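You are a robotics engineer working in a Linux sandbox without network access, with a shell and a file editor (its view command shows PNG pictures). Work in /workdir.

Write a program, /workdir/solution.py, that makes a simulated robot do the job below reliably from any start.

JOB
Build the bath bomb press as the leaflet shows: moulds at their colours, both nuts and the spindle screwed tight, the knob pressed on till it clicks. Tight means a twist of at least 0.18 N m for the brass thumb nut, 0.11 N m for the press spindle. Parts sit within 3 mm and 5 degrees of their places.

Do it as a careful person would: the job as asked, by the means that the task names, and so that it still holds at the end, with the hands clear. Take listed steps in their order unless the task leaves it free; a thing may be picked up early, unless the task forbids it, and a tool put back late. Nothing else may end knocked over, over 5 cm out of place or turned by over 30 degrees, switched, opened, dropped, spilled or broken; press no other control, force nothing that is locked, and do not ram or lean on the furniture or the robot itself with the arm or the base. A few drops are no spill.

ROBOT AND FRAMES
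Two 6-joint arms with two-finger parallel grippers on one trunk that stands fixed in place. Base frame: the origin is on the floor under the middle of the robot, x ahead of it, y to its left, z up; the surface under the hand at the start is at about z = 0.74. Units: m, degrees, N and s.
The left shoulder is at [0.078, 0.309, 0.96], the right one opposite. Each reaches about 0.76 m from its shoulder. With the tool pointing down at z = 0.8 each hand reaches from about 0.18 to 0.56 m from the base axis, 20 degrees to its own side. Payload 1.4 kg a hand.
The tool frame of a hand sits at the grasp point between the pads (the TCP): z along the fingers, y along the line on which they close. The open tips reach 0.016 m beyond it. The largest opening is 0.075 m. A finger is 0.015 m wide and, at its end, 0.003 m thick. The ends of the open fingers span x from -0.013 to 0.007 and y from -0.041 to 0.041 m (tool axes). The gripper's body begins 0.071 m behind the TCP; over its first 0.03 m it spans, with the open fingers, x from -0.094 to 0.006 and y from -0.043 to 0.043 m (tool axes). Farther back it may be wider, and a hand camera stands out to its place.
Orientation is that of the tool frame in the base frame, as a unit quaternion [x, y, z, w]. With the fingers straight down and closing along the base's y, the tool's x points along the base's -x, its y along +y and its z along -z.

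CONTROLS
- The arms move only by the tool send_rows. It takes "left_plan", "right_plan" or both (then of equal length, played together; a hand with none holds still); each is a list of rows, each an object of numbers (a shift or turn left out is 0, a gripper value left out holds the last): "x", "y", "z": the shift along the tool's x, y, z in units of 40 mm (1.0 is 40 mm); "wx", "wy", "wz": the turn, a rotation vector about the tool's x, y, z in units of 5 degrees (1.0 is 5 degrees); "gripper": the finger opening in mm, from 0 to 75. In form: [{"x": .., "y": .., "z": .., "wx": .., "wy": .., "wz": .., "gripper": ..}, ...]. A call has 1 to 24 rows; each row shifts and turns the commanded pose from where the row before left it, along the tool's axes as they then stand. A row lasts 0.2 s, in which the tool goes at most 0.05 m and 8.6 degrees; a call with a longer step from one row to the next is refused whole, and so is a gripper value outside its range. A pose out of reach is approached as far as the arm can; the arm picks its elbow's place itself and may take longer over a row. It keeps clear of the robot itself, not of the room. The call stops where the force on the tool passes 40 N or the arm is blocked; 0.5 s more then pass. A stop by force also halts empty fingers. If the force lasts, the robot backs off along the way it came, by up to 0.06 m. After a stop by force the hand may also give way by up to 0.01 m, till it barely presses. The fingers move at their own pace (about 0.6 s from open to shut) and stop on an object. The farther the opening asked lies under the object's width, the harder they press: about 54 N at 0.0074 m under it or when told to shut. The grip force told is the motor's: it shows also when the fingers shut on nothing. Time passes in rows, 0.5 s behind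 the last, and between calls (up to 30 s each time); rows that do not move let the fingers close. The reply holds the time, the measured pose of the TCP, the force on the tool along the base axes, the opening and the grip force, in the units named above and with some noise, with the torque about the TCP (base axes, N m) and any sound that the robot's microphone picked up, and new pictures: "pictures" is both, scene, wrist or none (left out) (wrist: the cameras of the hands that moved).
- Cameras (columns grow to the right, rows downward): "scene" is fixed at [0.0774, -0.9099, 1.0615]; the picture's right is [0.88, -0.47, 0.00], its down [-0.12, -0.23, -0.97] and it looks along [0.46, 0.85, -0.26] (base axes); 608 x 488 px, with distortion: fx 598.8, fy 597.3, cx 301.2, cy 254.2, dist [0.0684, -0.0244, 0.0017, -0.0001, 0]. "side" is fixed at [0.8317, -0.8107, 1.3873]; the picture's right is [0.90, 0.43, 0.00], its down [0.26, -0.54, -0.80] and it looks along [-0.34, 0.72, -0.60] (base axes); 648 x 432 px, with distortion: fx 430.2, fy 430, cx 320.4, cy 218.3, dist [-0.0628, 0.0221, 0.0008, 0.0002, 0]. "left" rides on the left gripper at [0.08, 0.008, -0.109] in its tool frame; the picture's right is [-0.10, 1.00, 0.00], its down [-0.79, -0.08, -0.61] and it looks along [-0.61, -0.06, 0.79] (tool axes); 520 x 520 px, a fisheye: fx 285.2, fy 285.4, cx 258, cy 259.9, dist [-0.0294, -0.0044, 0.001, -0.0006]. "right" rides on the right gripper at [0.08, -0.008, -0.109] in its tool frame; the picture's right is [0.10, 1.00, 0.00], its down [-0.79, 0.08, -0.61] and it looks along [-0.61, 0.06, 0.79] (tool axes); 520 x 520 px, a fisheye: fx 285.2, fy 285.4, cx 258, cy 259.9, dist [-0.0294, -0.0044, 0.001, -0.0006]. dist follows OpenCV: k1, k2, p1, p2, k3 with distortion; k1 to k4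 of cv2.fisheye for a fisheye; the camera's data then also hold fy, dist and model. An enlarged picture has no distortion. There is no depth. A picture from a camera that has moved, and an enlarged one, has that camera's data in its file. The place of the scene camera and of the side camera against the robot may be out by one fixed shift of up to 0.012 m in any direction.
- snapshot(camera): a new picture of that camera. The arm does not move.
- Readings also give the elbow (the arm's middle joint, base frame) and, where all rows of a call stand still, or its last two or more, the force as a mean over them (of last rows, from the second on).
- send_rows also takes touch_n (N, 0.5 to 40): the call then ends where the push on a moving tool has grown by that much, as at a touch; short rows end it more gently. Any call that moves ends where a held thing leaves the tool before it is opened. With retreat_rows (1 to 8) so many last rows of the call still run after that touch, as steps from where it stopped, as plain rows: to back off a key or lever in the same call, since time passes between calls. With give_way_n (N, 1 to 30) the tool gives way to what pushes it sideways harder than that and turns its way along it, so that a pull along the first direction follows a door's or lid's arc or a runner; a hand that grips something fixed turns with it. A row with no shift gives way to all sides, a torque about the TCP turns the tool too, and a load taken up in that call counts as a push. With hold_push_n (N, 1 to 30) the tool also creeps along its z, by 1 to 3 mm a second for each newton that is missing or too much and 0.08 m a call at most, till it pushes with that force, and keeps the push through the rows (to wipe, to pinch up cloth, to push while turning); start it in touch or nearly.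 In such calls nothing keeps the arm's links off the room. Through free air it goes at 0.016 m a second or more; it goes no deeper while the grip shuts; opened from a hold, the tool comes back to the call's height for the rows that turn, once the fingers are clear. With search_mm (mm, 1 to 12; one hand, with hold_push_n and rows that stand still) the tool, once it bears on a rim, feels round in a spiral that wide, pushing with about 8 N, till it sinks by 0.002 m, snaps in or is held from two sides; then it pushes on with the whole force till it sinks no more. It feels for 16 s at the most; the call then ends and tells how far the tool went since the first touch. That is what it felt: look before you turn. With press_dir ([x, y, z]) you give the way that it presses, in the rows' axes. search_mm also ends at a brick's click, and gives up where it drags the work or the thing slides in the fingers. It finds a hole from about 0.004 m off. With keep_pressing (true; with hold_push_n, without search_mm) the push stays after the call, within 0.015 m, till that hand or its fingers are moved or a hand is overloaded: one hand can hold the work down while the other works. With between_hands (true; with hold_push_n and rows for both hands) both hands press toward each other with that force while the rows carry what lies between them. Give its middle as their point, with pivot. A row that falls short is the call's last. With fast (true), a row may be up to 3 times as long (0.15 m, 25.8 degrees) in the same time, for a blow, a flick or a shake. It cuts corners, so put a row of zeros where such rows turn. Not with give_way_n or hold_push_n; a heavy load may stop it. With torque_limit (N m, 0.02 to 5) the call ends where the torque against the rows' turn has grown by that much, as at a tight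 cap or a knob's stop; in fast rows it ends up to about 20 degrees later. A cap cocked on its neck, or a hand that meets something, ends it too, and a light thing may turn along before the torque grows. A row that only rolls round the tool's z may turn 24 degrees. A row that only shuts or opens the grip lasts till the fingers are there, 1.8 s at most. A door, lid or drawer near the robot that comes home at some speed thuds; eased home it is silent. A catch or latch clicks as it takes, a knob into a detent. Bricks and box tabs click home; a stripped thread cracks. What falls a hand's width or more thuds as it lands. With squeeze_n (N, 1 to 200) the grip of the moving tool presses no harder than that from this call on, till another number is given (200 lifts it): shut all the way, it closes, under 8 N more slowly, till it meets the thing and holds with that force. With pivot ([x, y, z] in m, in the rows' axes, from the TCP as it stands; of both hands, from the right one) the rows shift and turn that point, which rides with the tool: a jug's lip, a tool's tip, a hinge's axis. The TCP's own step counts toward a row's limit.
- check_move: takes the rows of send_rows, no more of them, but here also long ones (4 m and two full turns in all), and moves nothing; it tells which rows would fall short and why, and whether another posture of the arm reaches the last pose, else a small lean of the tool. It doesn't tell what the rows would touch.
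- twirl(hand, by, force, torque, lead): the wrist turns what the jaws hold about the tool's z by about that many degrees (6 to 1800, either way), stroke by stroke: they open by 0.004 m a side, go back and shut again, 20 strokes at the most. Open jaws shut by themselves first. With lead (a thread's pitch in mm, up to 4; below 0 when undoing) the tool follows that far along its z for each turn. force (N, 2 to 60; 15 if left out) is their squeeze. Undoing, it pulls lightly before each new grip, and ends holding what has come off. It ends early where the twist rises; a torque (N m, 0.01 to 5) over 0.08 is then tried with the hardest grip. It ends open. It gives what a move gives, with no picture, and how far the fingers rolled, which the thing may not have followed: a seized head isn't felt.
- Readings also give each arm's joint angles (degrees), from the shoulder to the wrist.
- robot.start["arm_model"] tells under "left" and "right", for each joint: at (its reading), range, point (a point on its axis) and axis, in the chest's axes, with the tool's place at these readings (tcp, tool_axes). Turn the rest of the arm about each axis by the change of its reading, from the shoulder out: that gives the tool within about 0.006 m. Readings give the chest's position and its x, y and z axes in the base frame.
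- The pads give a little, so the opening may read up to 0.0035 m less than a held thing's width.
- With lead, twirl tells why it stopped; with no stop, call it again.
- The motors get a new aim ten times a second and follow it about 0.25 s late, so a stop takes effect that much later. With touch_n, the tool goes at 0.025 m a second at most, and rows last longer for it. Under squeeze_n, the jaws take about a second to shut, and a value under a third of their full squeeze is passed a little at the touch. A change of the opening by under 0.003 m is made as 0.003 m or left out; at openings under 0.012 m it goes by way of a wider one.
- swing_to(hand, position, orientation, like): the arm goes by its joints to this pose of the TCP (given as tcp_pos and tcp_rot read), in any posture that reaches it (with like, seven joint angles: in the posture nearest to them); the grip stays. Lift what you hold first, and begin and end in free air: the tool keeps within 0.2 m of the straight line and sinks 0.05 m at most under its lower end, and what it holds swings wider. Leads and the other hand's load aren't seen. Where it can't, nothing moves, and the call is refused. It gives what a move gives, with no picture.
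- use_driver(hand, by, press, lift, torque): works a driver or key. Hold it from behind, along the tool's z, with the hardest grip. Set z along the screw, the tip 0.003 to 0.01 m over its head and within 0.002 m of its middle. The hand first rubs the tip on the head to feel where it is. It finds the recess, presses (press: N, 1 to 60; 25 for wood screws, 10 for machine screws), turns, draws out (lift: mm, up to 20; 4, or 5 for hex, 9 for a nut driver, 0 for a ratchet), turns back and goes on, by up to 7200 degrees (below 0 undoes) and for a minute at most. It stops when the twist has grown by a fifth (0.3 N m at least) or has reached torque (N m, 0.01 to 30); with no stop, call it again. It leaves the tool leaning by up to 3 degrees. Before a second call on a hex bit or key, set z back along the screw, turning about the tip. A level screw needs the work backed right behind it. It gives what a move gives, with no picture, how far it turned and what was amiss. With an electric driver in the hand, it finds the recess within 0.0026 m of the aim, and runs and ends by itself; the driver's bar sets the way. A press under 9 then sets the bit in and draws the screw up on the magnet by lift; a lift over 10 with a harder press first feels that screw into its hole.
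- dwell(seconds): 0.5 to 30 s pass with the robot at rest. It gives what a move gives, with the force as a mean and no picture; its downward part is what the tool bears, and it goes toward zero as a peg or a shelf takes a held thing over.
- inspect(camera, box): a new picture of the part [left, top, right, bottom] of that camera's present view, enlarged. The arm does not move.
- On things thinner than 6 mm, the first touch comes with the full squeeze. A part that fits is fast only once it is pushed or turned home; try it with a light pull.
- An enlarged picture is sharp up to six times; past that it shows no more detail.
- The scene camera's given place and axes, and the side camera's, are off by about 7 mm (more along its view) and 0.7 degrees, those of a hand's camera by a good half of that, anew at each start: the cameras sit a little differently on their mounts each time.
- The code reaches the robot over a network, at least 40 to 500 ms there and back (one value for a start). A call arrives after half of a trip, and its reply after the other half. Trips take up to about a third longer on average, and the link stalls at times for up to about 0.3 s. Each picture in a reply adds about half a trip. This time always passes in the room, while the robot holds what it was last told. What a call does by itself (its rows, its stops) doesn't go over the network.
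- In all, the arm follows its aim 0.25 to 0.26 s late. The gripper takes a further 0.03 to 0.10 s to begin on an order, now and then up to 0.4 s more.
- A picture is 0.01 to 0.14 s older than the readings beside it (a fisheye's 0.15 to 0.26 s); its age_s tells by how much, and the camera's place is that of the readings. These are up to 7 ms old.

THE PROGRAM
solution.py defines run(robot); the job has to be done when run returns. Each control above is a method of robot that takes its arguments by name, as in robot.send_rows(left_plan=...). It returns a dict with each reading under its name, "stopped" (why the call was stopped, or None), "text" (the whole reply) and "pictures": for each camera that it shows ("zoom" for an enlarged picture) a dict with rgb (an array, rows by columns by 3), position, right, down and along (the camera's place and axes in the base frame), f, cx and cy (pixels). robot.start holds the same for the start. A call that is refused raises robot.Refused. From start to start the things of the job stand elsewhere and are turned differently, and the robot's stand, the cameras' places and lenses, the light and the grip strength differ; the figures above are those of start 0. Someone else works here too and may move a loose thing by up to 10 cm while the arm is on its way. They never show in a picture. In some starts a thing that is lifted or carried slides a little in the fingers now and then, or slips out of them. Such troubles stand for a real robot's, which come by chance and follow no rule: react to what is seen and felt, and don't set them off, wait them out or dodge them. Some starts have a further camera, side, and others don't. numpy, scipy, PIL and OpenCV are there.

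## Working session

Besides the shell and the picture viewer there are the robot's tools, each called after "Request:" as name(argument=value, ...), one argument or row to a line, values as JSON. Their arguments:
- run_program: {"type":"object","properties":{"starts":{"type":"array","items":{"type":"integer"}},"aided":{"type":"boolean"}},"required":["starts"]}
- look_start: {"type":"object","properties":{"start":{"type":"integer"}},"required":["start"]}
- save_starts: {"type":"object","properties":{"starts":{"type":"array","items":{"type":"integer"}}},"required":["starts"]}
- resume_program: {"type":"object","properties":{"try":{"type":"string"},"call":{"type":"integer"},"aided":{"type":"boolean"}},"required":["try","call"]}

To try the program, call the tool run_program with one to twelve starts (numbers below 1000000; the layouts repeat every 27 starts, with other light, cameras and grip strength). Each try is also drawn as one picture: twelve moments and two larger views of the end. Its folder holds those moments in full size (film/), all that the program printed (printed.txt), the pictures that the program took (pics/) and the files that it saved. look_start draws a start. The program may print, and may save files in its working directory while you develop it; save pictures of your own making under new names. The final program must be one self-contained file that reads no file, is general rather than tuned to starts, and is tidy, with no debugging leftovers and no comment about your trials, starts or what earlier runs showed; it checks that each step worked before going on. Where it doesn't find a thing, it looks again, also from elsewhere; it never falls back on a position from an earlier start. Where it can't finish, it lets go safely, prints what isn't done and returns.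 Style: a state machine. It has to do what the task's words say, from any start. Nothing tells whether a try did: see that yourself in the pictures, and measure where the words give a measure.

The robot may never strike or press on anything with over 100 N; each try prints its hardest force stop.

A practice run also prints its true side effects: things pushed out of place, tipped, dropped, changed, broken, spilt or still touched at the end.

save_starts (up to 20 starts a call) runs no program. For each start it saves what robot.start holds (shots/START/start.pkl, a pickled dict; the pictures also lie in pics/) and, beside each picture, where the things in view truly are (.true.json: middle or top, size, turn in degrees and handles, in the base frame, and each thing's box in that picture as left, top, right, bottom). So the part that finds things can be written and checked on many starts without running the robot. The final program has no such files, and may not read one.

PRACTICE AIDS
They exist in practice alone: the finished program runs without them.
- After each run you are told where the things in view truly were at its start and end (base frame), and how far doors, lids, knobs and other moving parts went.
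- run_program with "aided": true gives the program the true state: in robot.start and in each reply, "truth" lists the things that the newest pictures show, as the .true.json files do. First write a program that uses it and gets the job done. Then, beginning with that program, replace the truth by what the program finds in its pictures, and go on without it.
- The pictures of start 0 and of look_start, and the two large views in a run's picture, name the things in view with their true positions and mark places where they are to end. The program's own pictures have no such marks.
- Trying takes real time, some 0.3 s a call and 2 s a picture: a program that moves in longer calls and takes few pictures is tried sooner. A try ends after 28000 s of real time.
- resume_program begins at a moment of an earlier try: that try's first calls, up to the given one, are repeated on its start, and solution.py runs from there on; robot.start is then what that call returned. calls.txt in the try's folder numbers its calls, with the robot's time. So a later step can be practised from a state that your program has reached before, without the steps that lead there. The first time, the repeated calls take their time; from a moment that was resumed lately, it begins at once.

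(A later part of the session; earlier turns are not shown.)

```bash
cd /workdir && cat src/p4_world.py
```

```text
# ---------------------------------------------------------------- what is known

ARM_DOUBT = np.concatenate([np.array([0.7, 0.7, 0.7, 3.5, 3.5, 3.5, 0, 0.03, 0.1, 0.3, 1.0, 0]) * DEG,
                            np.array([0.05, 0.05, 0.07, 0.12, 0.12, 0.12]) * DEG, spread(18, 1.2)])
DRIFT = slice(12, 18)
SIGHT = 0.38
SURE = 0.5


class Body:
    """A thing or a camera: its pose on its parent, which is an arm, another body or the room."""

    def __init__(self, name, shape, parent, local):
        self.name, self.shape, self.parent, self.local = name, shape, parent, local
        self.fit, self.confirmed = None, False

    def seen(self):
        return self.fit is not None and self.fit.merit() > SURE

    def pose(self):
        return self.parent.pose() @ self.local if self.parent else self.local

    def jacobian(self, size):
        result = self.parent.jacobian(size) if self.parent else np.zeros((6, size))
        result[:, self.block] += adjoint(self.pose())
        return result

    def nudge(self, step):
        self.local = self.local @ from_twist(step)

    def deck(self, tiles):
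        """The tiles that lie over this body, at the height of its deck."""
        tiles = tiles * (1, 1, 0) + (self.pose()[2, 3] + self.shape.deck * MM) * Z
        return tiles[self.shape.gap(carry(inverse(self.pose()), tiles)) < 30 * MM]

    def scatter(self, doubt):
        return scatter(self.local, doubt, np.array([0, 0, 8 * MM]) if isinstance(self.parent, Arm) else None)


def scatter(place, doubt, pivot=None):
    """The covariance of a pose that is in doubt along its parent's axes and about a pivot."""
    root = adjoint(inverse(place) @ shift(place[:3, 3] if pivot is None else pivot)) * doubt
    return root @ root.T


@dataclass
class Fit:
    """A thing's pose before a camera, how firmly the picture fixes it, and the share of edges found."""
    placed: np.ndarray
    firmness: np.ndarray
    pull: np.ndarray
    share: float
    colour: float
    count: int
    surprise: float

    def merit(self, colourless=0.8):
        """How well the picture bears the pose out; a fit with no colour to it keeps that share."""
        return self.share * min(1, colourless + self.colour) - 0.005 * self.surprise


class World:
    """The filter over both arms, their cameras and all things."""

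    def __init__(self, start):
        self.members, self.things, self.refuted, self.cov = [], [], [], np.zeros((0, 0))
        self.arms = [Arm(start, side) for side in ('left', 'right')]
        for arm in self.arms:
            picture = start['pictures'][arm.side]
            axes = Rotation.from_matrix(np.transpose([picture[key] for key in ('right', 'down', 'along')])).as_matrix()
            self.enrol(arm, ARM_DOUBT)
            arm.camera = self.enrol(Body('camera', None, arm, inverse(arm.reading) @ pose(axes, picture['position'])),
                                    spread((3, 3, 5), 0.3))
            arm.hand = self.enrol(Body('hand', hand_shape(arm.opening), arm, pose()), np.zeros(6))

    def enrol(self, member, doubt):
        member.block = slice(len(self.cov), len(self.cov) + len(doubt))
        self.cov = np.pad(self.cov, (0, len(doubt)))
        self.members.append(member)
        self.doubt(member, doubt)
        return member

    def doubt(self, member, more):
        self.cov[member.block, member.block] += np.diag(np.square(more))

    def add(self, name, place, cov):
        body = self.enrol(Body(name, SHAPES[name], None, place), np.zeros(6))
        self.cov[body.block, body.block] = cov
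        self.things.append(body)
        return body

    def forget(self, body):
        if not body.confirmed:
            self.refuted.append((body.name, body.pose()))
        self.things.remove(body)
        self.members.remove(body)
        kept = np.concatenate([np.arange(len(self.cov))[member.block] for member in self.members])
        self.cov, start = self.cov[np.ix_(kept, kept)], 0
        for member in self.members:
            member.block = slice(start, start + member.block.stop - member.block.start)
            start = member.block.stop

    def loosen(self, body, doubt):
        self.cov[body.block, body.block] += body.scatter(doubt)

    def reframe(self, body, symmetry):
        """Describes a body in another frame in which it looks the same."""
        slope, body.local = adjoint(inverse(symmetry)), body.local @ symmetry
        self.cov[body.block] = slope @ self.cov[body.block]
        self.cov[:, body.block] = self.cov[:, body.block] @ slope.T

    def hand_over(self, body, parent):
        """Gives a body another parent and keeps all that is known of its pose."""
        body.local, slope = self.relation(body, parent)
        body.parent = parent
        self.cov[body.block] = slope @ self.cov
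        self.cov[:, body.block] = self.cov @ slope.T

    def relation(self, body, frame):
        """A body's pose in a frame, and how it changes with the filter's state."""
        place, slope = body.pose(), body.jacobian(len(self.cov))
        if frame is None:
            return place, adjoint(inverse(place)) @ slope
        return inverse(frame.pose()) @ place, adjoint(inverse(place)) @ (slope - frame.jacobian(len(self.cov)))

    def learn(self, body, frame, measured, firmness, pull=np.zeros(6)):
        """The iterated Kalman update for a measured pose of body in frame."""
        total = np.zeros(len(self.cov))
        for _ in range(5):
            placed, slope = self.relation(body, frame)
            link = self.cov @ slope.T
            gain = link @ np.linalg.inv(np.eye(6) + firmness @ slope @ link)
            step = gain @ (firmness @ (slope @ total - to_twist(inverse(measured) @ placed)) + pull) - total
            total += step
            for member in self.members:
                member.nudge(step[member.block])
            if abs(step).max() < 2e-3:
                break
        self.cov -= gain @ firmness @ link.T
        self.cov = (self.cov + self.cov.T) / 2

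    def drift(self, arm):
        """Lets the part of an arm's error that depends on its posture fade as the arm moves."""
        kept = np.exp(-norm(arm.q - arm.seen_from) / (30 * DEG) - 0.02)
        block = np.arange(len(self.cov))[arm.block][DRIFT]
        arm.errors[DRIFT] *= kept
        arm.seen_from = arm.q
        self.cov[block] *= kept
        self.cov[:, block] *= kept
        self.cov[block, block] += (1 - kept ** 2) * ARM_DOUBT[DRIFT] ** 2

    def absorb(self, view, arm, watched):
        """Fits the fingers and every thing in view to a picture; each thing keeps its fit.

        watched tells by how much some things may have shifted since they were last seen.
        """
        self.drift(arm)
        for each in self.arms:
            each.hand.shape = hand_shape(each.opening, each is not arm)
        view.arm, view.q = arm, arm.q
        view.screens = [(inverse(arm.camera.pose()) @ each.hand.pose(), each.hand.shape) for each in self.arms]
        if not arm.held:
            self.match(view, arm.hand)
            view.screens[self.arms.index(arm)] = inverse(arm.camera.local), arm.hand.shape
        eye = arm.camera.pose()[:3, 3]
        for thing in sorted(self.things, key=lambda t: (norm(t.pose()[:3, 3] - eye) + 0.1) / len(t.shape.edges) ** 0.5):
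            self.match(view, thing, watched.get(thing))

    def match(self, view, body, slack=None):
        camera, bare = view.arm.camera, body is view.arm.hand
        placed, slope = self.relation(body, camera)
        body.fit = None
        if norm(placed[:3, 3]) > SIGHT + body.shape.radius:
            return
        cov = slope @ self.cov @ slope.T
        screens = [] if bare else view.screens + self.screens(camera.pose(), body)
        body.fit = fit_shape(view, body.shape, placed, cov, screens, bare)
        for times, least in ((1, SURE), (3, 0.62)) if slack is not None else ():
            other = fit_shape(view, body.shape, placed, cov + body.scatter(times * slack), screens)
            if other and other.merit() > max(least, body.fit.merit() + 0.08 if body.fit else 0):
                note('  shifted', body.name, to_twist(inverse(placed) @ other.placed) / spread(1, 1), body.fit and round(body.fit.merit(), 2), round(other.merit(), 2))  # dev
                self.loosen(body, times * slack)
                body.fit = other
            if body.fit is None or body.seen():
                break
        if body.seen():
            self.learn(body, camera, body.fit.placed, body.fit.firmness, body.fit.pull)
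            body.confirmed |= body.fit.merit() > 0.65 and norm(placed[:3, 3]) < 0.2

    def screens(self, camera, but=None):
        return [(inverse(camera) @ thing.pose(), thing.shape) for thing in self.things if thing is not but]

    def locate(self, body, view):
        """Tries rough guesses round a strayed body's last place; takes it back among the things if one fits."""
        last, doubt, best = body.local, spread((20, 40, 0.1), (0.05, 0.05, 5)), (0.55, None)
        guesses = grid((0, -0.08, 0.08), (0, -0.11, 0.11), np.array([0, -15, 15, -30, 30]) * DEG)
        for x, y, yaw in sorted(guesses, key=lambda guess: norm(guess * (1, 1, 0.25))):
            for flip in (0, np.pi):
                body.local = shift((x, y, 0)) @ last @ yawed(yaw + flip)
                placed, slope = self.relation(body, view.arm.camera)
                fit = fit_shape(view, body.shape, placed, slope @ self.cov @ slope.T + body.scatter(doubt),
                                view.screens + self.screens(view.arm.camera.pose()))
                if fit and fit.count > 100 and fit.merit(0.2) > best[0]:
                    best = fit.merit(0.2), body.local
            if best[1] is not None:
                body.local = best[1]
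                self.loosen(body, doubt)
                self.things.append(body)
                return self.match(view, body)
        body.local = last

    def find(self, names, views, guesses=(), upset=False):
        """Searches the pictures for things, first at the guesses, and adds those found.

        With upset it also looks for things that are knocked over or lie on other things.
        """
        for view in views:
            view.eye = view.arm.pose(view.q) @ view.arm.camera.local
        wanted, claims = list(names), []

        def accept(merit, name, place, cov, guessed):
            if name in wanted and (guessed or not self.taken(SHAPES[name], place)):
                note('  found', name, round(merit, 2), place[:3, 3] / MM, place[:3, 2])  # dev
                self.add(name, place, cov)
                wanted.remove(name)

        for name in dict.fromkeys(names):
            for index, place in enumerate(itertools.chain(guesses, self.leads(name, names.count(name), views, upset))):
                guessed = index < len(guesses)
                if guessed or not self.taken(SHAPES[name], place):
                    merit, place, cov = self.claim(name, place, views, upset)
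                    claims.append((merit, name, place, cov, guessed))
                    if merit > (0.78 if upset else 0.7):
                        accept(*claims.pop())
                if name not in wanted:
                    break
        for claim in sorted(claims, key=FIRST, reverse=True):
            if claim[0] > (0.6 if upset else 0.52):
                accept(*claim)
        note('  unsure', *['%s %.2f %s' % (c[1], c[0], (c[2][:3, 3] / MM).round()) for c in sorted(claims, key=FIRST, reverse=True) if c[1] in wanted][:3])  # dev

    def leads(self, name, count, views, upset):
        """Places worth a closer fit."""
        shape, tiles = SHAPES[name], grid(np.arange(0.22, 0.77, 0.06), np.arange(-0.69, 0.52, 0.06), [TABLE])
        if upset:
            tiles = np.vstack([tiles, *(thing.deck(tiles) for thing in self.things if thing.shape.deck is not None)])
        rests, leads = resting_poses(name, upset), []
        for view in views:
            near = norm(tiles - view.eye[:3, 3]) < 0.42 if view.focus is None else norm((tiles - view.focus)[:, :2]) < 0.16
            leads += self.sweep(view, shape, rests, tiles[near], count + (12 if upset else 2))
        yield from distinct(leads, 20)

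    def sweep(self, view, shape, rests, tiles, count):
        """The likeliest places of a shape on some tiles by one picture, with their rates."""
        leads, screens, free = [], view.screens + self.screens(view.eye), self.unexplained(view)
        steps = grid(*[np.arange(-28, 29, 4) * MM] * 2, [0])
        tint, camera = view.chart(2)[8 + shape.colours[0]], inverse(view.eye)
        for tile, rest in itertools.product(tiles, rests):
            placed = camera @ shift(tile) @ rest
            moves = np.hstack([steps @ rest[:3, :3], 0 * steps])
            pixels = view.project(carry(placed, shape.spots[::5] + moves[::2, None, :3]))
            if (view.sample(tint, pixels)[..., 0] * view.inside(pixels)).mean(1).max() < 0.25:
                continue
            edges, spots, colours = visible(view, shape, placed, screens)
            if len(edges) >= 0.22 * len(shape.edges) and len(spots) >= 4:
                rates = view.rate(placed, moves, edges[::1 + len(edges) // 90], spots, colours, 2, free)
                leads += [(rates[i], shift(tile + steps[i]) @ rest) for i in peaks(steps, rates, 10 * MM, 2, 0.8)]
        vacant = (lead for lead in sorted(leads, key=lambda lead: -lead[0]) if not self.taken(shape, lead[1]))
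        leads = list(itertools.islice(vacant, 12 * count))
        return [(max(rate for rate, other in leads if other is place), place) for place in distinct(leads, count)]

    def unexplained(self, view):
        """A map of a picture that is blank along the edges of the known things."""
        free = np.ones(view.rgb.shape[:2], 'uint8')
        for thing in self.things:
            placed = inverse(view.eye) @ thing.pose()
            edges = visible(view, thing.shape, placed, view.screens + self.screens(view.eye, thing))[0][:, None]
            ends = view.project(carry(placed, edges[..., :3] + edges[..., 3:] * [[-5 * MM], [5 * MM]]))
            cv2.polylines(free, list(ends.round().astype('int32')), False, 0, 4)
        return free

    def claim(self, name, guess, views, upset):
        """The merit, pose and covariance of a thing near a guess; a part may also lean on something."""
        shape = SHAPES[name]
        merit, place, cov = self.evidence(shape, guess, spread(3, (0.5, 0.5, 5 * (upset or not shape.round))), views)
        if shape.mass and 0.3 < merit < 0.78:
            leaning = self.evidence(shape, guess, spread((4, 4, 5), 8 if shape.round else 4), views)
            if leaning[0] > merit + 0.04 and carry(leaning[1], shape.cloud)[:, 2].min() > TABLE - 5 * MM:
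                merit, place, cov = leaning
        strikes = sum(other == name and alike(place, old) for other, old in self.refuted)
        return merit - 0.08 * strikes, place, cov

    def evidence(self, shape, guess, doubt, views):
        """How well all pictures together bear out a shape near a guess, and its pose and covariance by them."""
        prior = np.linalg.inv(scatter(guess, doubt + 1e-4, carry(guess, shape.middle)))
        place, cov, unsure = guess, np.linalg.inv(prior), spread(1.5, 0.5) ** 2
        for _ in range(2):
            fits = [(view, fit_shape(view, shape, inverse(view.eye) @ place, cov, view.screens + self.screens(view.eye)))
                    for view in views]
            fits = [(view, fit) for view, fit in fits if fit]
            weights = np.array([fit.count / norm(fit.placed[:3, 3]) ** 3 for _, fit in fits])
            merit = weights @ [fit.merit(0.3) for _, fit in fits] / (weights.sum() + 1e-9)
            if merit < 0.3:
                break
            firmness, pull = prior.copy(), prior @ to_twist(inverse(place) @ guess)
            for view, fit in fits:
                soften = np.linalg.inv(np.eye(6) + fit.firmness * unsure) * (fit.merit(0.3) > 0.8 * merit)
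                firmness += soften @ fit.firmness
                pull += soften @ (fit.firmness @ to_twist(inverse(place) @ view.eye @ fit.placed) + fit.pull)
            place, cov = place @ from_twist(np.linalg.solve(firmness, pull)), np.linalg.inv(firmness) + np.diag(unsure)
        return merit, place, cov

    def taken(self, shape, place):
        """Whether a part at this place would stand well inside another one."""
        core = carry(place, (shape.cloud + shape.middle) / 2)
        return shape.mass and any(other.shape.gap(carry(inverse(other.pose()), core)).min() < -2 * MM
                                  for other in self.things if other.shape.mass
                                  and norm(carry(other.pose(), other.shape.middle) - core[0]) < shape.radius + other.shape.radius)


def alike(place, other):
    return norm(place[:3, 3] - other[:3, 3]) < 8 * MM and place[:3, 2] @ other[:3, 2] > 0.95


def distinct(leads, count):
    """The places of the best leads that differ."""
    if not leads:
        return []
    rates = np.array([rate for rate, _ in leads])
    places = np.array([np.append(place[:3, 3], 15 * MM * place[:3, 2]) for _, place in leads])
    return [leads[i][1] for i in peaks(places, rates, 6 * MM, count, 0.4)]


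def visible(view, shape, placed, screens, bare=False):
    """The edge points, spots and spots' colours of a shape that the camera should see."""
    eye = inverse(placed)[:3, 3]
    edges = shape.outline(eye)
    points = np.vstack([edges[:, :3], shape.spots])
    ahead = carry(placed, points)
    shown = view.inside(view.project(ahead)) & (ahead[:, 2] > 0.02)
    if shown.any() and not bare:
        shown &= ~shape.hides(points, eye, -0.2 * MM)
        sight = carry(placed, shape.middle)
        for where, other in screens:
            middle = carry(where, other.middle)
            along = np.clip(middle @ sight / (sight @ sight), 0, 1)
            if norm(middle - along * sight) < other.radius + along * shape.radius + 5 * MM:
                local = inverse(where)
                shown[shown] = ~other.hides(carry(local, ahead[shown]), local[:3, 3], 0.8 * MM)
    return edges[shown[:len(edges)]], shape.spots[shown[len(edges):]], shape.colours[shown[len(edges):]]


def fit_shape(view, shape, placed, cov, screens, bare=False):
    """The best fit of a shape near a pose that is known to cov; None if too little of it shows."""
    cov = cov + np.diag(spread(0.1, 0.02) ** 2)
    seen = visible(view, shape, placed, screens, bare)
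    if len(seen[0]) < 20:
        return None
    fits = []
    for move in likely_moves(view, placed, cov, *seen):
        start = placed @ from_twist(move)
        if norm(move[:3]) > 3 * MM:
            seen = visible(view, shape, start, screens, bare)
        if len(seen[0]) >= 20:
            fits.append(refine(view, start, placed, cov, *seen))
    return max(fits, key=Fit.merit, default=None)


def likely_moves(view, placed, cov, edges, spots, colours):
    """A beam search, coarse to fine, along the ways in which the outline is most in doubt."""
    edges = edges[::1 + len(edges) // 130]
    root = np.linalg.cholesky(cov)
    _, pixels, ways = np.linalg.svd(view.trace(placed, edges)[2] @ root / np.sqrt(len(edges)), full_matrices=False)
    if pixels[0] < 0.8:
        return np.zeros((1, 6))
    step = 1.0
    while np.prod(2 * (3 * pixels // step) + 1) > 8000:
        step *= 2
    beam, reach = np.zeros((1, 6)), 3 * pixels // step
    while step >= 1:
        tries = (beam[:, None] + grid(*(np.arange(-n, n + 1) for n in reach)) * step / (pixels + 1e-9)).reshape(-1, 6)
        rates = view.rate(placed, tries @ ways @ root.T, edges, spots, colours, max(step / 2, 1)) * np.exp(-0.01 * norm(tries) ** 2)
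        beam = tries[peaks(tries * pixels, rates, max(1.5 * step, 2.5), 8 if step > 1 else 3, 0.85)]
        step /= 2
        reach = 1 * (2 * pixels > step)
    return beam @ ways @ root.T


def peaks(places, rates, apart, count, floor):
    """Indices of the highest rates that lie apart and reach a share of the best."""
    chosen, free = [], rates >= floor * rates.max()
    while free.any() and len(chosen) < count:
        chosen.append(np.where(free, rates, -1).argmax())
        free &= norm(places - places[chosen[-1]]) > apart
    return chosen


def refine(view, placed, expected, cov, edges, spots, colours):
    """Draws an outline onto the picture's edges."""
    prior = np.linalg.inv(cov)
    for reach in (3, 2, 1.5):
        pixels, normals, slope = view.trace(placed, edges)
        offsets, strength = view.nearest_edges(pixels, normals, reach)
        trust = np.minimum(strength / 0.5, 1) * (strength > 0.12) / (0.7 ** 2 + (0.4 * MM * norm(slope[:, :3])) ** 2)
        strayed, step = to_twist(inverse(expected) @ placed), np.zeros(6)
        for _ in range(4):
            weighted = slope.T * trust / (1 + ((offsets - slope @ step) / (0.35 * reach)) ** 2)
            step = np.linalg.solve(prior + weighted @ slope, weighted @ offsets - prior @ strayed)
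        placed, offsets = placed @ from_twist(step), offsets - slope @ step
    soften = np.linalg.inv(np.eye(6) + weighted @ slope * spread(0.12, 0.05) ** 2)
    shades = np.round(view.project(carry(placed, spots))).astype(int).clip(0, view.size - 1)
    return Fit(placed, soften @ weighted @ slope, soften @ weighted @ offsets,
               share=np.mean((strength > 0.15) * np.exp(-(offsets / 1.1) ** 4)),
               colour=view.chart(1)[8 + colours, shades[:, 1], shades[:, 0]].mean() if len(spots) else 1.0,
               count=len(edges), surprise=(strayed + step) @ prior @ (strayed + step))
```

```bash
cd /workdir && cat src/p5_plan.py src/p6_rig.py
```

```text
# ---------------------------------------------------------------- planning

FAR = 30 * MM
APPROACH = 50 * MM
TIPS = 15.5 * MM
# Where the pads may take a round part: their height on it, how far ahead of the TCP, and its width there.
GRIPS = {'lower': [(21, 5.5, 43.8), (2.5, 10.5, 54)], 'upper': [(30.5, 10.5, 54), (9, 5.5, 43.8)],
         'sleeve': [(41, 4.5, 54.8)], 'tube': [(56.5, 9, 21)], 'nut': [(10.5, 11.5, 29)],
         'spindle': [(46, 9.5, 28)], 'knob': [(17, 9.5, 55)]}


class Trouble(Exception):
    """Something has not gone as planned."""


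class Room:
    """What a hand must keep clear of: the table, and the things and hands that are not left out."""

    def __init__(self, world, *left_out):
        placed = [(thing.pose(), thing.shape) for thing in world.things
                  if thing not in left_out and thing.parent not in set(left_out) & set(world.arms)]
        placed += [(arm.pose(), hand_shape(arm.opening)) for arm in world.arms if arm not in left_out]
        clouds = [carry(place, shape.cloud) for place, shape in placed]
        self.solids = [(inverse(place), shape) for place, shape in placed]
        self.cloud = np.vstack([np.zeros((0, 3)), *clouds])
        self.low = np.reshape([cloud.min(0) for cloud in clouds], (-1, 3)) - FAR
        self.high = np.reshape([cloud.max(0) for cloud in clouds], (-1, 3)) + FAR

    def gaps(self, place, shape, floor=TABLE):
        """Points on or near a shape at this place, and how much room there is at each."""
        own = carry(place, shape.cloud)
        gaps = np.minimum(own[:, 2] - floor, FAR)
        for k in np.flatnonzero(((own.max(0) > self.low) & (own.min(0) < self.high)).all(1)):
            near = ((own > self.low[k]) & (own < self.high[k])).all(1)
            local, other = self.solids[k]
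            gaps[near] = np.minimum(gaps[near], other.gap(carry(local, own[near])))
        others = self.cloud[((self.cloud > own.min(0) - FAR) & (self.cloud < own.max(0) + FAR)).all(1)]
        return np.vstack([own, others]), np.append(gaps, shape.gap(carry(inverse(place), others)))

    def clear(self, place, shape):
        """Whether a part at this place would lie on the bare table, well away from all else."""
        return self.gaps(shift(-5 * MM * Z) @ place, shape, floor=-1)[1].min() > 25 * MM

    def headway(self, place, shape):
        """How far to lift a part, so that it comes free though the arm sags."""
        rises = (rise for rise in np.arange(15, 135, 5) * MM if self.gaps(shift(rise * Z) @ place, shape)[1].min() > 6 * MM)
        return next(rises, 15 * MM) + 30 * MM * shape.mass

    def margin(self, tool, hand):
        """The hand's room, as a multiple of how far each part of it may stray."""
        points, gaps = self.gaps(tool, hand)
        return (gaps / straying(points - tool[:3, 3])).min()

    def gap(self, arm, q, opening):
        """The least room round the hand and its load."""
        tool = arm.pose(q)
        movers = [(tool, hand_shape(opening))] + ([(tool @ arm.held.local, arm.held.shape)] if arm.held else [])
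        return min(self.gaps(*mover)[1].min() for mover in movers)


def straying(levers):
    return 2.5 * MM + 0.05 * np.minimum(norm(levers), 0.12)


def backed(tool, distance):
    return tool @ shift(-distance * Z)


def outward(arm, place):
    """The heading from an arm's shoulder to a place, in that place's frame."""
    return bearing(place[:3, :3].T @ (place[:3, 3] - arm.points[0]))


def drawn_in(arm, tool, q):
    """The joints for a pose that is drawn toward the shoulder as far as needed; q if none will do."""
    inward = unit((arm.points[0] - tool[:3, 3]) * (1, 1, 0))
    tries = (arm.solve(shift(pull * inward) @ tool, q) for pull in np.arange(0, 0.25, 0.01))
    return next((found for found in tries if found is not None), q)


def raised(arm, q, height):
    tool = arm.pose(q)
    return q if tool[2, 3] >= height else drawn_in(arm, shift((height - tool[2, 3]) * Z) @ tool, q)


def route(room, arm, goal, opening):
    """The corners of a way to the goal: as low as leaves enough room."""
    ends = np.array([room.gap(arm, q, opening) - 2 * MM for q in (arm.q, goal)])
    best = -np.inf, None
    for height in (0, 0.82, 0.86, 0.9, 0.94, 0.97, 1.0, 1.04):
        corners, spare = [arm.q, raised(arm, arm.q, height), raised(arm, goal, height), goal], 0
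        for leg, (a, b) in enumerate(itertools.pairwise(corners)):
            length = arm.spaced([a, b], np.zeros(1))[1]
            for share in np.linspace(0, 1, 2 + int(length / (20 * MM)))[1:-1]:
                need = (ends[0], min(ends + 0.3 * length * np.array([share, 1 - share])) if not height else FAR, ends[1])
                spare = min(spare, room.gap(arm, a + share * (b - a), opening) - min(need[leg], 22 * MM))
        if spare > best[0] + 2 * MM:
            best = spare, corners[1:]
        if spare == 0:
            break
    note('  route', arm.side, round(arm.pose(best[1][0])[2, 3], 3), round(best[0] / MM, 1))  # dev
    return best[1]


def vantages(world, arm, point, nearest):
    """Tool poses that give a hand's camera a free view of a point from above, each from a new side."""
    room, camera, choices, eyes = Room(world, arm), arm.camera.local, [], []
    screens = [(local, shape) for local, shape in room.solids if shape.gap(carry(local, point[None]))[0] > 3 * MM]
    for distance, heading, tilt, across, down in itertools.product(
            nearest + np.array([0, 0.04, 0.09, 0.15]), range(-90, 91, 30), (-15, 0, 15, 30), (-0.5, 0, 0.5), (-0.7, -0.3)):
        axes = aimed(outward(arm, shift(point)) + heading * DEG, tilt * DEG)
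        ray = axes @ camera[:3, :3] @ unit(np.array([across, down, 1]))
        cost = distance + 0.2 * (1 + ray[2]) + 0.02 * norm([across, down]) + 1e-4 * abs(heading)
        choices.append((cost, point - distance * ray, axes))
    for _, eye, axes in sorted(choices, key=FIRST):
        tool = pose(axes, eye - axes @ camera[:3, 3])
        q = None if any(norm(eye - other) < 0.4 * nearest for other in eyes) else arm.solve(tool)
        if q is not None and arm.ease(q) > 4 * DEG and room.gap(arm, q, 75 * MM) > 25 * MM and not any(
                shape.hides(carry(local, point[None]), carry(local, eye), 2 * MM)[0] for local, shape in screens):
            eyes.append(eye)
            yield tool


@dataclass(eq=False)
class Hold:
    """A way to hold a part: the tool's pose in the part's frame, and the part's width between the pads."""
    tool: np.ndarray
    width: float
    cost: float = 0.0

    def opening(self):
        return min(self.width + 12 * MM, 75 * MM)


def gripping(height, ahead, tilt):
    return shift(height * MM * Z) @ pose(aimed(0, tilt * DEG)) @ shift(-ahead * MM * Z)


def round_holds(name):
    shape, most = SHAPES[name], 90 if SHAPES[name].reversible else 180
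    for rank, (height, ahead, width) in enumerate(next(GRIPS[word] for word in name.split() if word in GRIPS)):
        hand = hand_shape((width + 3) * MM)
        for tilt, short in itertools.product(range(most, -most - 1, -5), (0, 3)):
            tool = gripping(height, ahead + short, tilt)
            if min(shape.gap(carry(tool, hand.cloud)).min(), hand.gap(carry(inverse(tool), shape.cloud)).min()) > 0:
                yield Hold(tool, width * MM, 0.01 * abs(tilt) + 0.1 * short + 0.3 * rank)


def slab_holds(name):
    """Holds across a slab's middle, by its width or by its thickness; bite is how far the tips pass its edge."""
    shape = SHAPES[name]
    wide, _, thick = np.ptp(shape.cloud, axis=0)
    for side, width, height in (0, wide, thick), (90, thick, wide):
        depth = min(height / 2, 7 * MM)
        frame = shift(shape.middle) @ pose(turn(side * DEG * Y)) @ shift((height / 2 - depth) * Z)
        for tilt, lean, bite in itertools.product(range(-30, 21, 10), range(-40, 41, 5), (13, 9, 7, 5)):
            edge = width / 2 * abs(np.sin(lean * DEG)) - depth * np.cos(lean * DEG)
            yield Hold(frame @ pose(aimed(-90 * DEG, tilt * DEG, lean * DEG)) @ shift((edge + bite * MM - TIPS) * Z), width,
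                       0.01 * abs(tilt + 8) + 0.02 * abs(lean) + 0.2 * abs(9 - bite) + 0.005 * side)


@lru_cache
def holds_of(name):
    """The ways to hold a part, cheapest first."""
    return sorted((round_holds if SHAPES[name].round else slab_holds)(name), key=lambda hold: hold.cost)


def flips_of(shape):
    return [pose(), shift(shape.middle) @ pose(turn(np.pi * Y)) @ shift(-shape.middle)][:1 + shape.reversible]


def turns_of(shape, place):
    """The turns of a part about its axis that make no odds to it; a round part's first one leaves its y level."""
    if shape.round:
        return [yawed(bearing(place[2]) + angle * DEG) for angle in range(0, 360, 15)]
    return [pose(), yawed(np.pi)]


def best_turn(room, arm, place, hold, rise, turns, roll=0.0, insist=0.07, least=0.2):
    """The turn of a hold about a part's axis that leaves most room to come, and to go straight up by rise.

    Gives its worth and the turn, which is None if none is worth least. It prefers the wrist near roll.
    """
    hand, choices, best = hand_shape(hold.opening()), [], (-np.inf, -1.0, None)
    for spin in turns:
        tool = place @ spin @ hold.tool
        if tool[2, 2] < -0.3 and carry(tool, hand.cloud)[:, 2].min() > TABLE + 3 * MM * least:
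            column, q, worth = [tool, backed(tool, APPROACH), shift(rise * Z) @ tool], None, 2.5
            for each in column:
                q = arm.solve(each, q)
                if q is None:
                    break
                worth = min(worth, (arm.ease(q) / DEG - 3) / 4)
            else:
                choices.append((insist * abs(arm.roll(q) - roll), worth, column, spin))
    for penalty, worth, column, spin in sorted(choices, key=lambda choice: choice[0] - choice[1]):
        for each in column:
            if worth > max(least, best[0] + penalty):
                worth = min(worth, room.margin(each, hand))
        if worth > max(least, best[0] + penalty):
            best = worth - penalty, worth, spin
    return best[1:]


def releases(name, hold, fall=12 * MM):
    """For each firm stance the best way to let a part go into it, if need be tipped or from a small height.

    Gives the cost, and the part's pose over the origin as it is let go and at rest.
    """
    shape, hand = SHAPES[name], hand_shape(hold.opening()).cloud
    level = yawed(np.pi / 2 - bearing(hold.tool[:, 1])) if shape.round else pose()
    for rest, feet in stances(name):
        tippings, ways = np.arctan2(feet, carry(rest, shape.centre)[2]), []
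        for side, share, spin in itertools.product((0, 1), (0, 0.25, 0.5, 0.75), (level, yawed(np.pi) @ level)):
            tipped = shift(feet[side] * X) @ pose(turn(share * tippings[side] * Y)) @ shift(-feet[side] * X) @ rest @ spin
            tool = tipped @ hold.tool
            drop = max((0.8 * straying(hand) - carry(tool, hand)[:, 2]).max(), 0)
            if drop < fall and tool[2, 2] < -0.3 and abs(tippings).min() > 9 * DEG:
                ways.append((2 * (1 - rest[2, 2]) + share + 0.1 * drop / MM, shift(drop * Z) @ tipped, rest @ spin))
        if ways:
            yield min(ways, key=FIRST)


@dataclass
class Pick:
    """A hand and its hold on a part, which is first flipped and then spun."""
    worth: float
    arm: Arm
    hold: Hold
    flip: np.ndarray = None
    spin: np.ndarray = None


class Planner:
    """Works out which hand should take a part, how, and whether by way of a spot on the table."""

    def __init__(self, world, part, seat, rise):
        self.arms, self.part, self.shape, self.seat, self.rise = world.arms, part, part.shape, seat, rise
        self.room = Room(world, part, *world.arms)
        self.at_seat = lru_cache(None)(self.worth_at_seat)

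    def worth_at_seat(self, arm, hold):
        """A nut is held from straight above and needs room for a whole stroke."""
        if abs(hold.tool[2, 1]) > 0.05 or self.part.name == 'nut' and hold.tool[2, 2] > -0.999:
            return -1
        needs = [turns_of(self.shape, self.seat)]
        if self.part.name == 'nut':
            needs = [[yawed(outward(arm, self.seat) + angle * DEG)] for angle in (-90, 0, 90)]
        return min(best_turn(self.room, arm, self.seat, hold, self.rise, turns)[0] for turns in needs)

    def picks(self, place, rise, **wishes):
        for hold, arm, flip in itertools.product(holds_of(self.part.name), self.arms, flips_of(self.shape)):
            worth, spin = best_turn(self.room, arm, place @ flip, hold, rise, turns_of(self.shape, place @ flip), **wishes)
            if spin is not None:
                yield Pick(min(worth, 1.5) - hold.cost, arm, hold, flip, spin)

    def plan(self, **wishes):
        """The best pick, and whether it serves to put the part straight on its seat."""
        place, picks, best = self.part.pose(), [], (-np.inf, None)
        for pick in self.picks(place, self.room.headway(place, self.shape), **wishes):
            if 1.5 - pick.hold.cost < best[0] + 0.01:
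                break
            picks.append(pick)
            there = self.at_seat(pick.arm, pick.hold)
            if there > 0.6:
                best = max(best, (min(pick.worth, there - pick.hold.cost), pick), key=FIRST)
        if not picks:
            raise Trouble(f'the {self.part.name} is out of reach')
        return (best[1], True) if best[1] else (self.staging(picks)[0], False)

    @cached_property
    def free_spots(self):
        spots = grid(np.arange(0.26, 0.56, 0.02), np.arange(-0.5, 0.43, 0.02), [TABLE])
        return spots[[self.room.clear(shift(spot), self.shape) for spot in spots]]

    def spots(self, giver):
        """Some free spots within easy reach of this hand and of one that can fit the part."""
        spots = self.free_spots
        strains = {arm: abs(norm((spots - arm.points[0])[:, :2]) - 0.36) for arm in self.arms}
        takers = [arm for arm in self.arms if any(self.at_seat(arm, hold) > 0.6 for hold in holds_of(self.part.name)[:4])]
        costs = np.maximum(strains[giver], np.min([strains[arm] for arm in takers or self.arms], 0))
        costs += 0.3 * norm(spots - self.seat[:3, 3])
        return spots[peaks(spots, 1 / (0.1 + costs), 50 * MM, 6, 0)] if len(spots) else spots

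    def handy(self, place):
        """Whether a part could be taken from this pose to its seat, or to a more upright stance."""
        return any(self.at_seat(pick.arm, pick.hold) > 0.6
                   or any(rest[2, 2] > place[2, 2] + 0.3 for _, _, rest in releases(self.part.name, pick.hold))
                   for pick in self.picks(place, 20 * MM, least=0.8))

    def staging(self, picks):
        """The pick by which to set the part down where it is handier, with its poses as it is let go and at rest."""
        yaws = [yawed(angle * DEG) for angle in range(0, 360, 30 if self.shape.round else 180)]
        for fussy, fall in (True, 12 * MM), (False, 60 * MM):
            options = [(cost - pick.worth, pick, tipped, rest)
                       for pick in picks for cost, tipped, rest in releases(self.part.name, pick.hold, fall)]
            for _, pick, tipped, rest in sorted(options, key=FIRST)[:40]:
                hold = Hold(tipped @ pick.hold.tool, pick.hold.width)
                for spot in self.spots(pick.arm):
                    untried = yaws
                    for _ in range(1 if rest[2, 2] > 0.99 else 4):
                        _, yaw = best_turn(self.room, pick.arm, shift(spot), hold, 30 * MM, untried, least=0.5)
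                        if yaw is not None and (not fussy or self.handy(shift(spot) @ yaw @ rest)):
                            return pick, shift(spot) @ yaw @ tipped, shift(spot) @ yaw @ rest
                        untried = [] if yaw is None else [other for other in untried if other is not yaw]
        raise Trouble(f'there is nowhere to set down the {self.part.name}')


# ---------------------------------------------------------------- moving and looking

# How far things may shift unseen: in the fingers, on the table, and as they are let go.
SLIP = spread((2, 0.3, 3), (1, 5, 1))
NUDGE = spread((4, 4, 0.3), (0.3, 0.3, 2))
SETTLE = spread((3, 3, 2), 3)


class Rig:
    """The robot, and what it has learnt of itself and of the things."""

    def __init__(self, robot):
        self.robot, self.world = robot, World(robot.start)
        self.left, self.right = self.arms = self.world.arms
        self.watched, self.heard = {}, ''

    def other(self, arm):
        return self.right if arm is self.left else self.left

    def nearest(self, point):
        return min(self.arms, key=lambda arm: norm(point - arm.points[0]))

    def call(self, control, **arguments):
        try:
            reply = getattr(self.robot, control)(**arguments)
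        except self.robot.Refused as refusal:
            raise Trouble(str(refusal)) from refusal
        self.heard += str(reply.get('heard') or '')
        for arm in self.arms:
            if arm.side + '_tcp_pos' in reply:
                arm.read(reply)
        return reply

    def send(self, plans, **options):
        """Sends rows for one or both arms; gives why they were stopped, if they were."""
        for first in range(0, max(map(len, plans.values())), 24):
            rows = {arm.side + '_plan': plan[first:first + 24] for arm, plan in plans.items()}
            stopped = self.call('send_rows', **rows, **options)['stopped']
            if stopped:
                note('  stopped:', stopped)  # dev
                for arm in plans:
                    arm.relax()
                return stopped
        return None

    def glide(self, ways, pace, opening=None, free=True, **options):
        """Takes arms through joint angles, starting and ending gently, at up to pace metres a row.

        Where an arm ends in free air, its next move is reckoned from where it has got to.
        Gives whether a torque limit ended the move.
        """
        length = max(arm.spaced([arm.goal, *way], np.zeros(1))[1] for arm, way in ways.items())
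        ramp = min(1 + pace / (12 * MM), 2 if options.get('fast') else 5)
        for count in itertools.count(1):
            speeds = np.minimum(np.minimum(np.arange(count) + 1, count - np.arange(count)) / ramp, 1)
            if speeds.sum() * pace >= length:
                break
        shares, first = speeds.cumsum() / speeds.sum(), [] if opening is None else [{'gripper': opening / MM}]
        plans = {arm: first + arm.rows(arm.spaced([arm.goal, *way], shares)[0]) + [{}] for arm, way in ways.items()}
        stopped = self.send(plans, **options)
        if any(arm.held and arm.empty() for arm in ways):
            raise Trouble('a part has slipped out of the fingers')
        if stopped and not ('torque_limit' in options and 'torque' in stopped):
            raise Trouble(stopped)
        for arm in ways if free else ():
            if norm((arm.pose() - arm.pose(arm.goal))[:3, 3]) > 30 * MM:
                self.ease_off(arm)
                raise Trouble(f'the {arm.side} hand is held up')
            arm.goal = arm.q
        return bool(stopped)

    def ease_off(self, arm):
        """Takes the command back to where the arm is, so that it no longer pushes."""
        self.glide({arm: [arm.q]}, 8 * MM, free=False)

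    def joints(self, arm, tool, near):
        q = arm.solve(tool, near)
        q = arm.solve(tool) if q is None else q
        if q is None:
            raise Trouble('a pose is out of reach')
        return q

    def travel(self, arm, tool, opening=None):
        """Takes a hand to a pose, over whatever is in the way."""
        way = route(Room(self.world, arm), arm, self.joints(arm, tool, arm.q), max(arm.opening, opening or 0))
        self.glide({arm: way}, 42 * MM, opening)

    def line(self, arm, tool):
        """The joints that take the tool straight to a pose."""
        start, way = arm.pose(arm.goal), [arm.goal]
        move = to_twist(inverse(start) @ tool)
        for share in np.linspace(0, 1, 2 + int(norm(move[:3]) / (10 * MM)))[1:]:
            way.append(self.joints(arm, start @ from_twist(share * move), way[-1]))
        return way[1:]

    def slide(self, arm, tool, pace=10 * MM, free=True):
        self.glide({arm: self.line(arm, tool)}, pace, free=free)

    def rise(self, arm, height):
        way = [arm.q]
        for step in np.linspace(0, height, 2 + int(height / (10 * MM)))[1:]:
            way.append(raised(arm, way[-1], arm.pose()[2, 3] + step))
        self.glide({arm: way}, 12 * MM)

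    def grip(self, arms, opening):
        self.send({arm: [{'gripper': opening / MM}] for arm in arms}, squeeze_n=200)

    def look(self, arm):
        view = View(self.call('snapshot', camera=arm.side)['pictures'][arm.side])
        self.world.absorb(view, arm, self.watched | {each.held: SLIP for each in self.arms if each.held})
        shown(self, view)  # dev
        return view

    def take(self, arm, part, width):
        """Shuts the fingers on a part, which they centre and square up."""
        self.grip([arm], 0)
        note('  took', part.name, round(arm.opening / MM, 1))  # dev
        if abs(arm.opening - width) > 6.5 * MM or arm.empty():
            raise Trouble(f'the fingers missed the {part.name}')
        arm.held = part
        self.world.hand_over(part, arm)
        flat = width < 20 * MM
        axes = np.array([Z] if part.shape.round else [X, Y] if flat else [Y])
        points = part.shape.middle + 15 * MM * np.vstack([axes, -axes])
        self.world.loosen(part, spread((0.5, 3, 0.5), (30 if flat else 3, 1, 0 if part.shape.round else 3)))
        for _ in range(2):
            across = np.tile(part.local[1, :3], (len(points), 1))
            slope = np.hstack([across, np.cross(points, across)]) / (0.2 * MM)
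            self.world.learn(part, arm, part.local, slope.T @ slope, -slope.T @ carry(part.local, points)[:, 1] / (0.2 * MM))

    def disown(self, arm, onto):
        """Takes the part in the fingers to be borne by something else from now on."""
        if arm.held:
            self.world.hand_over(arm.held, onto)
            self.world.loosen(arm.held, spread((1, 1, 2), (1.5, 1.5, 0.5)))
            arm.held = None

    def let_go(self, arm, onto):
        """Opens the fingers and draws them off the part."""
        self.disown(arm, onto)
        self.grip([arm], min(arm.opening + 12 * MM, 75 * MM))
        self.glide({arm: [drawn_in(arm, backed(arm.pose(), distance * MM), arm.q) for distance in (10, 20, 32)]}, 14 * MM)
```

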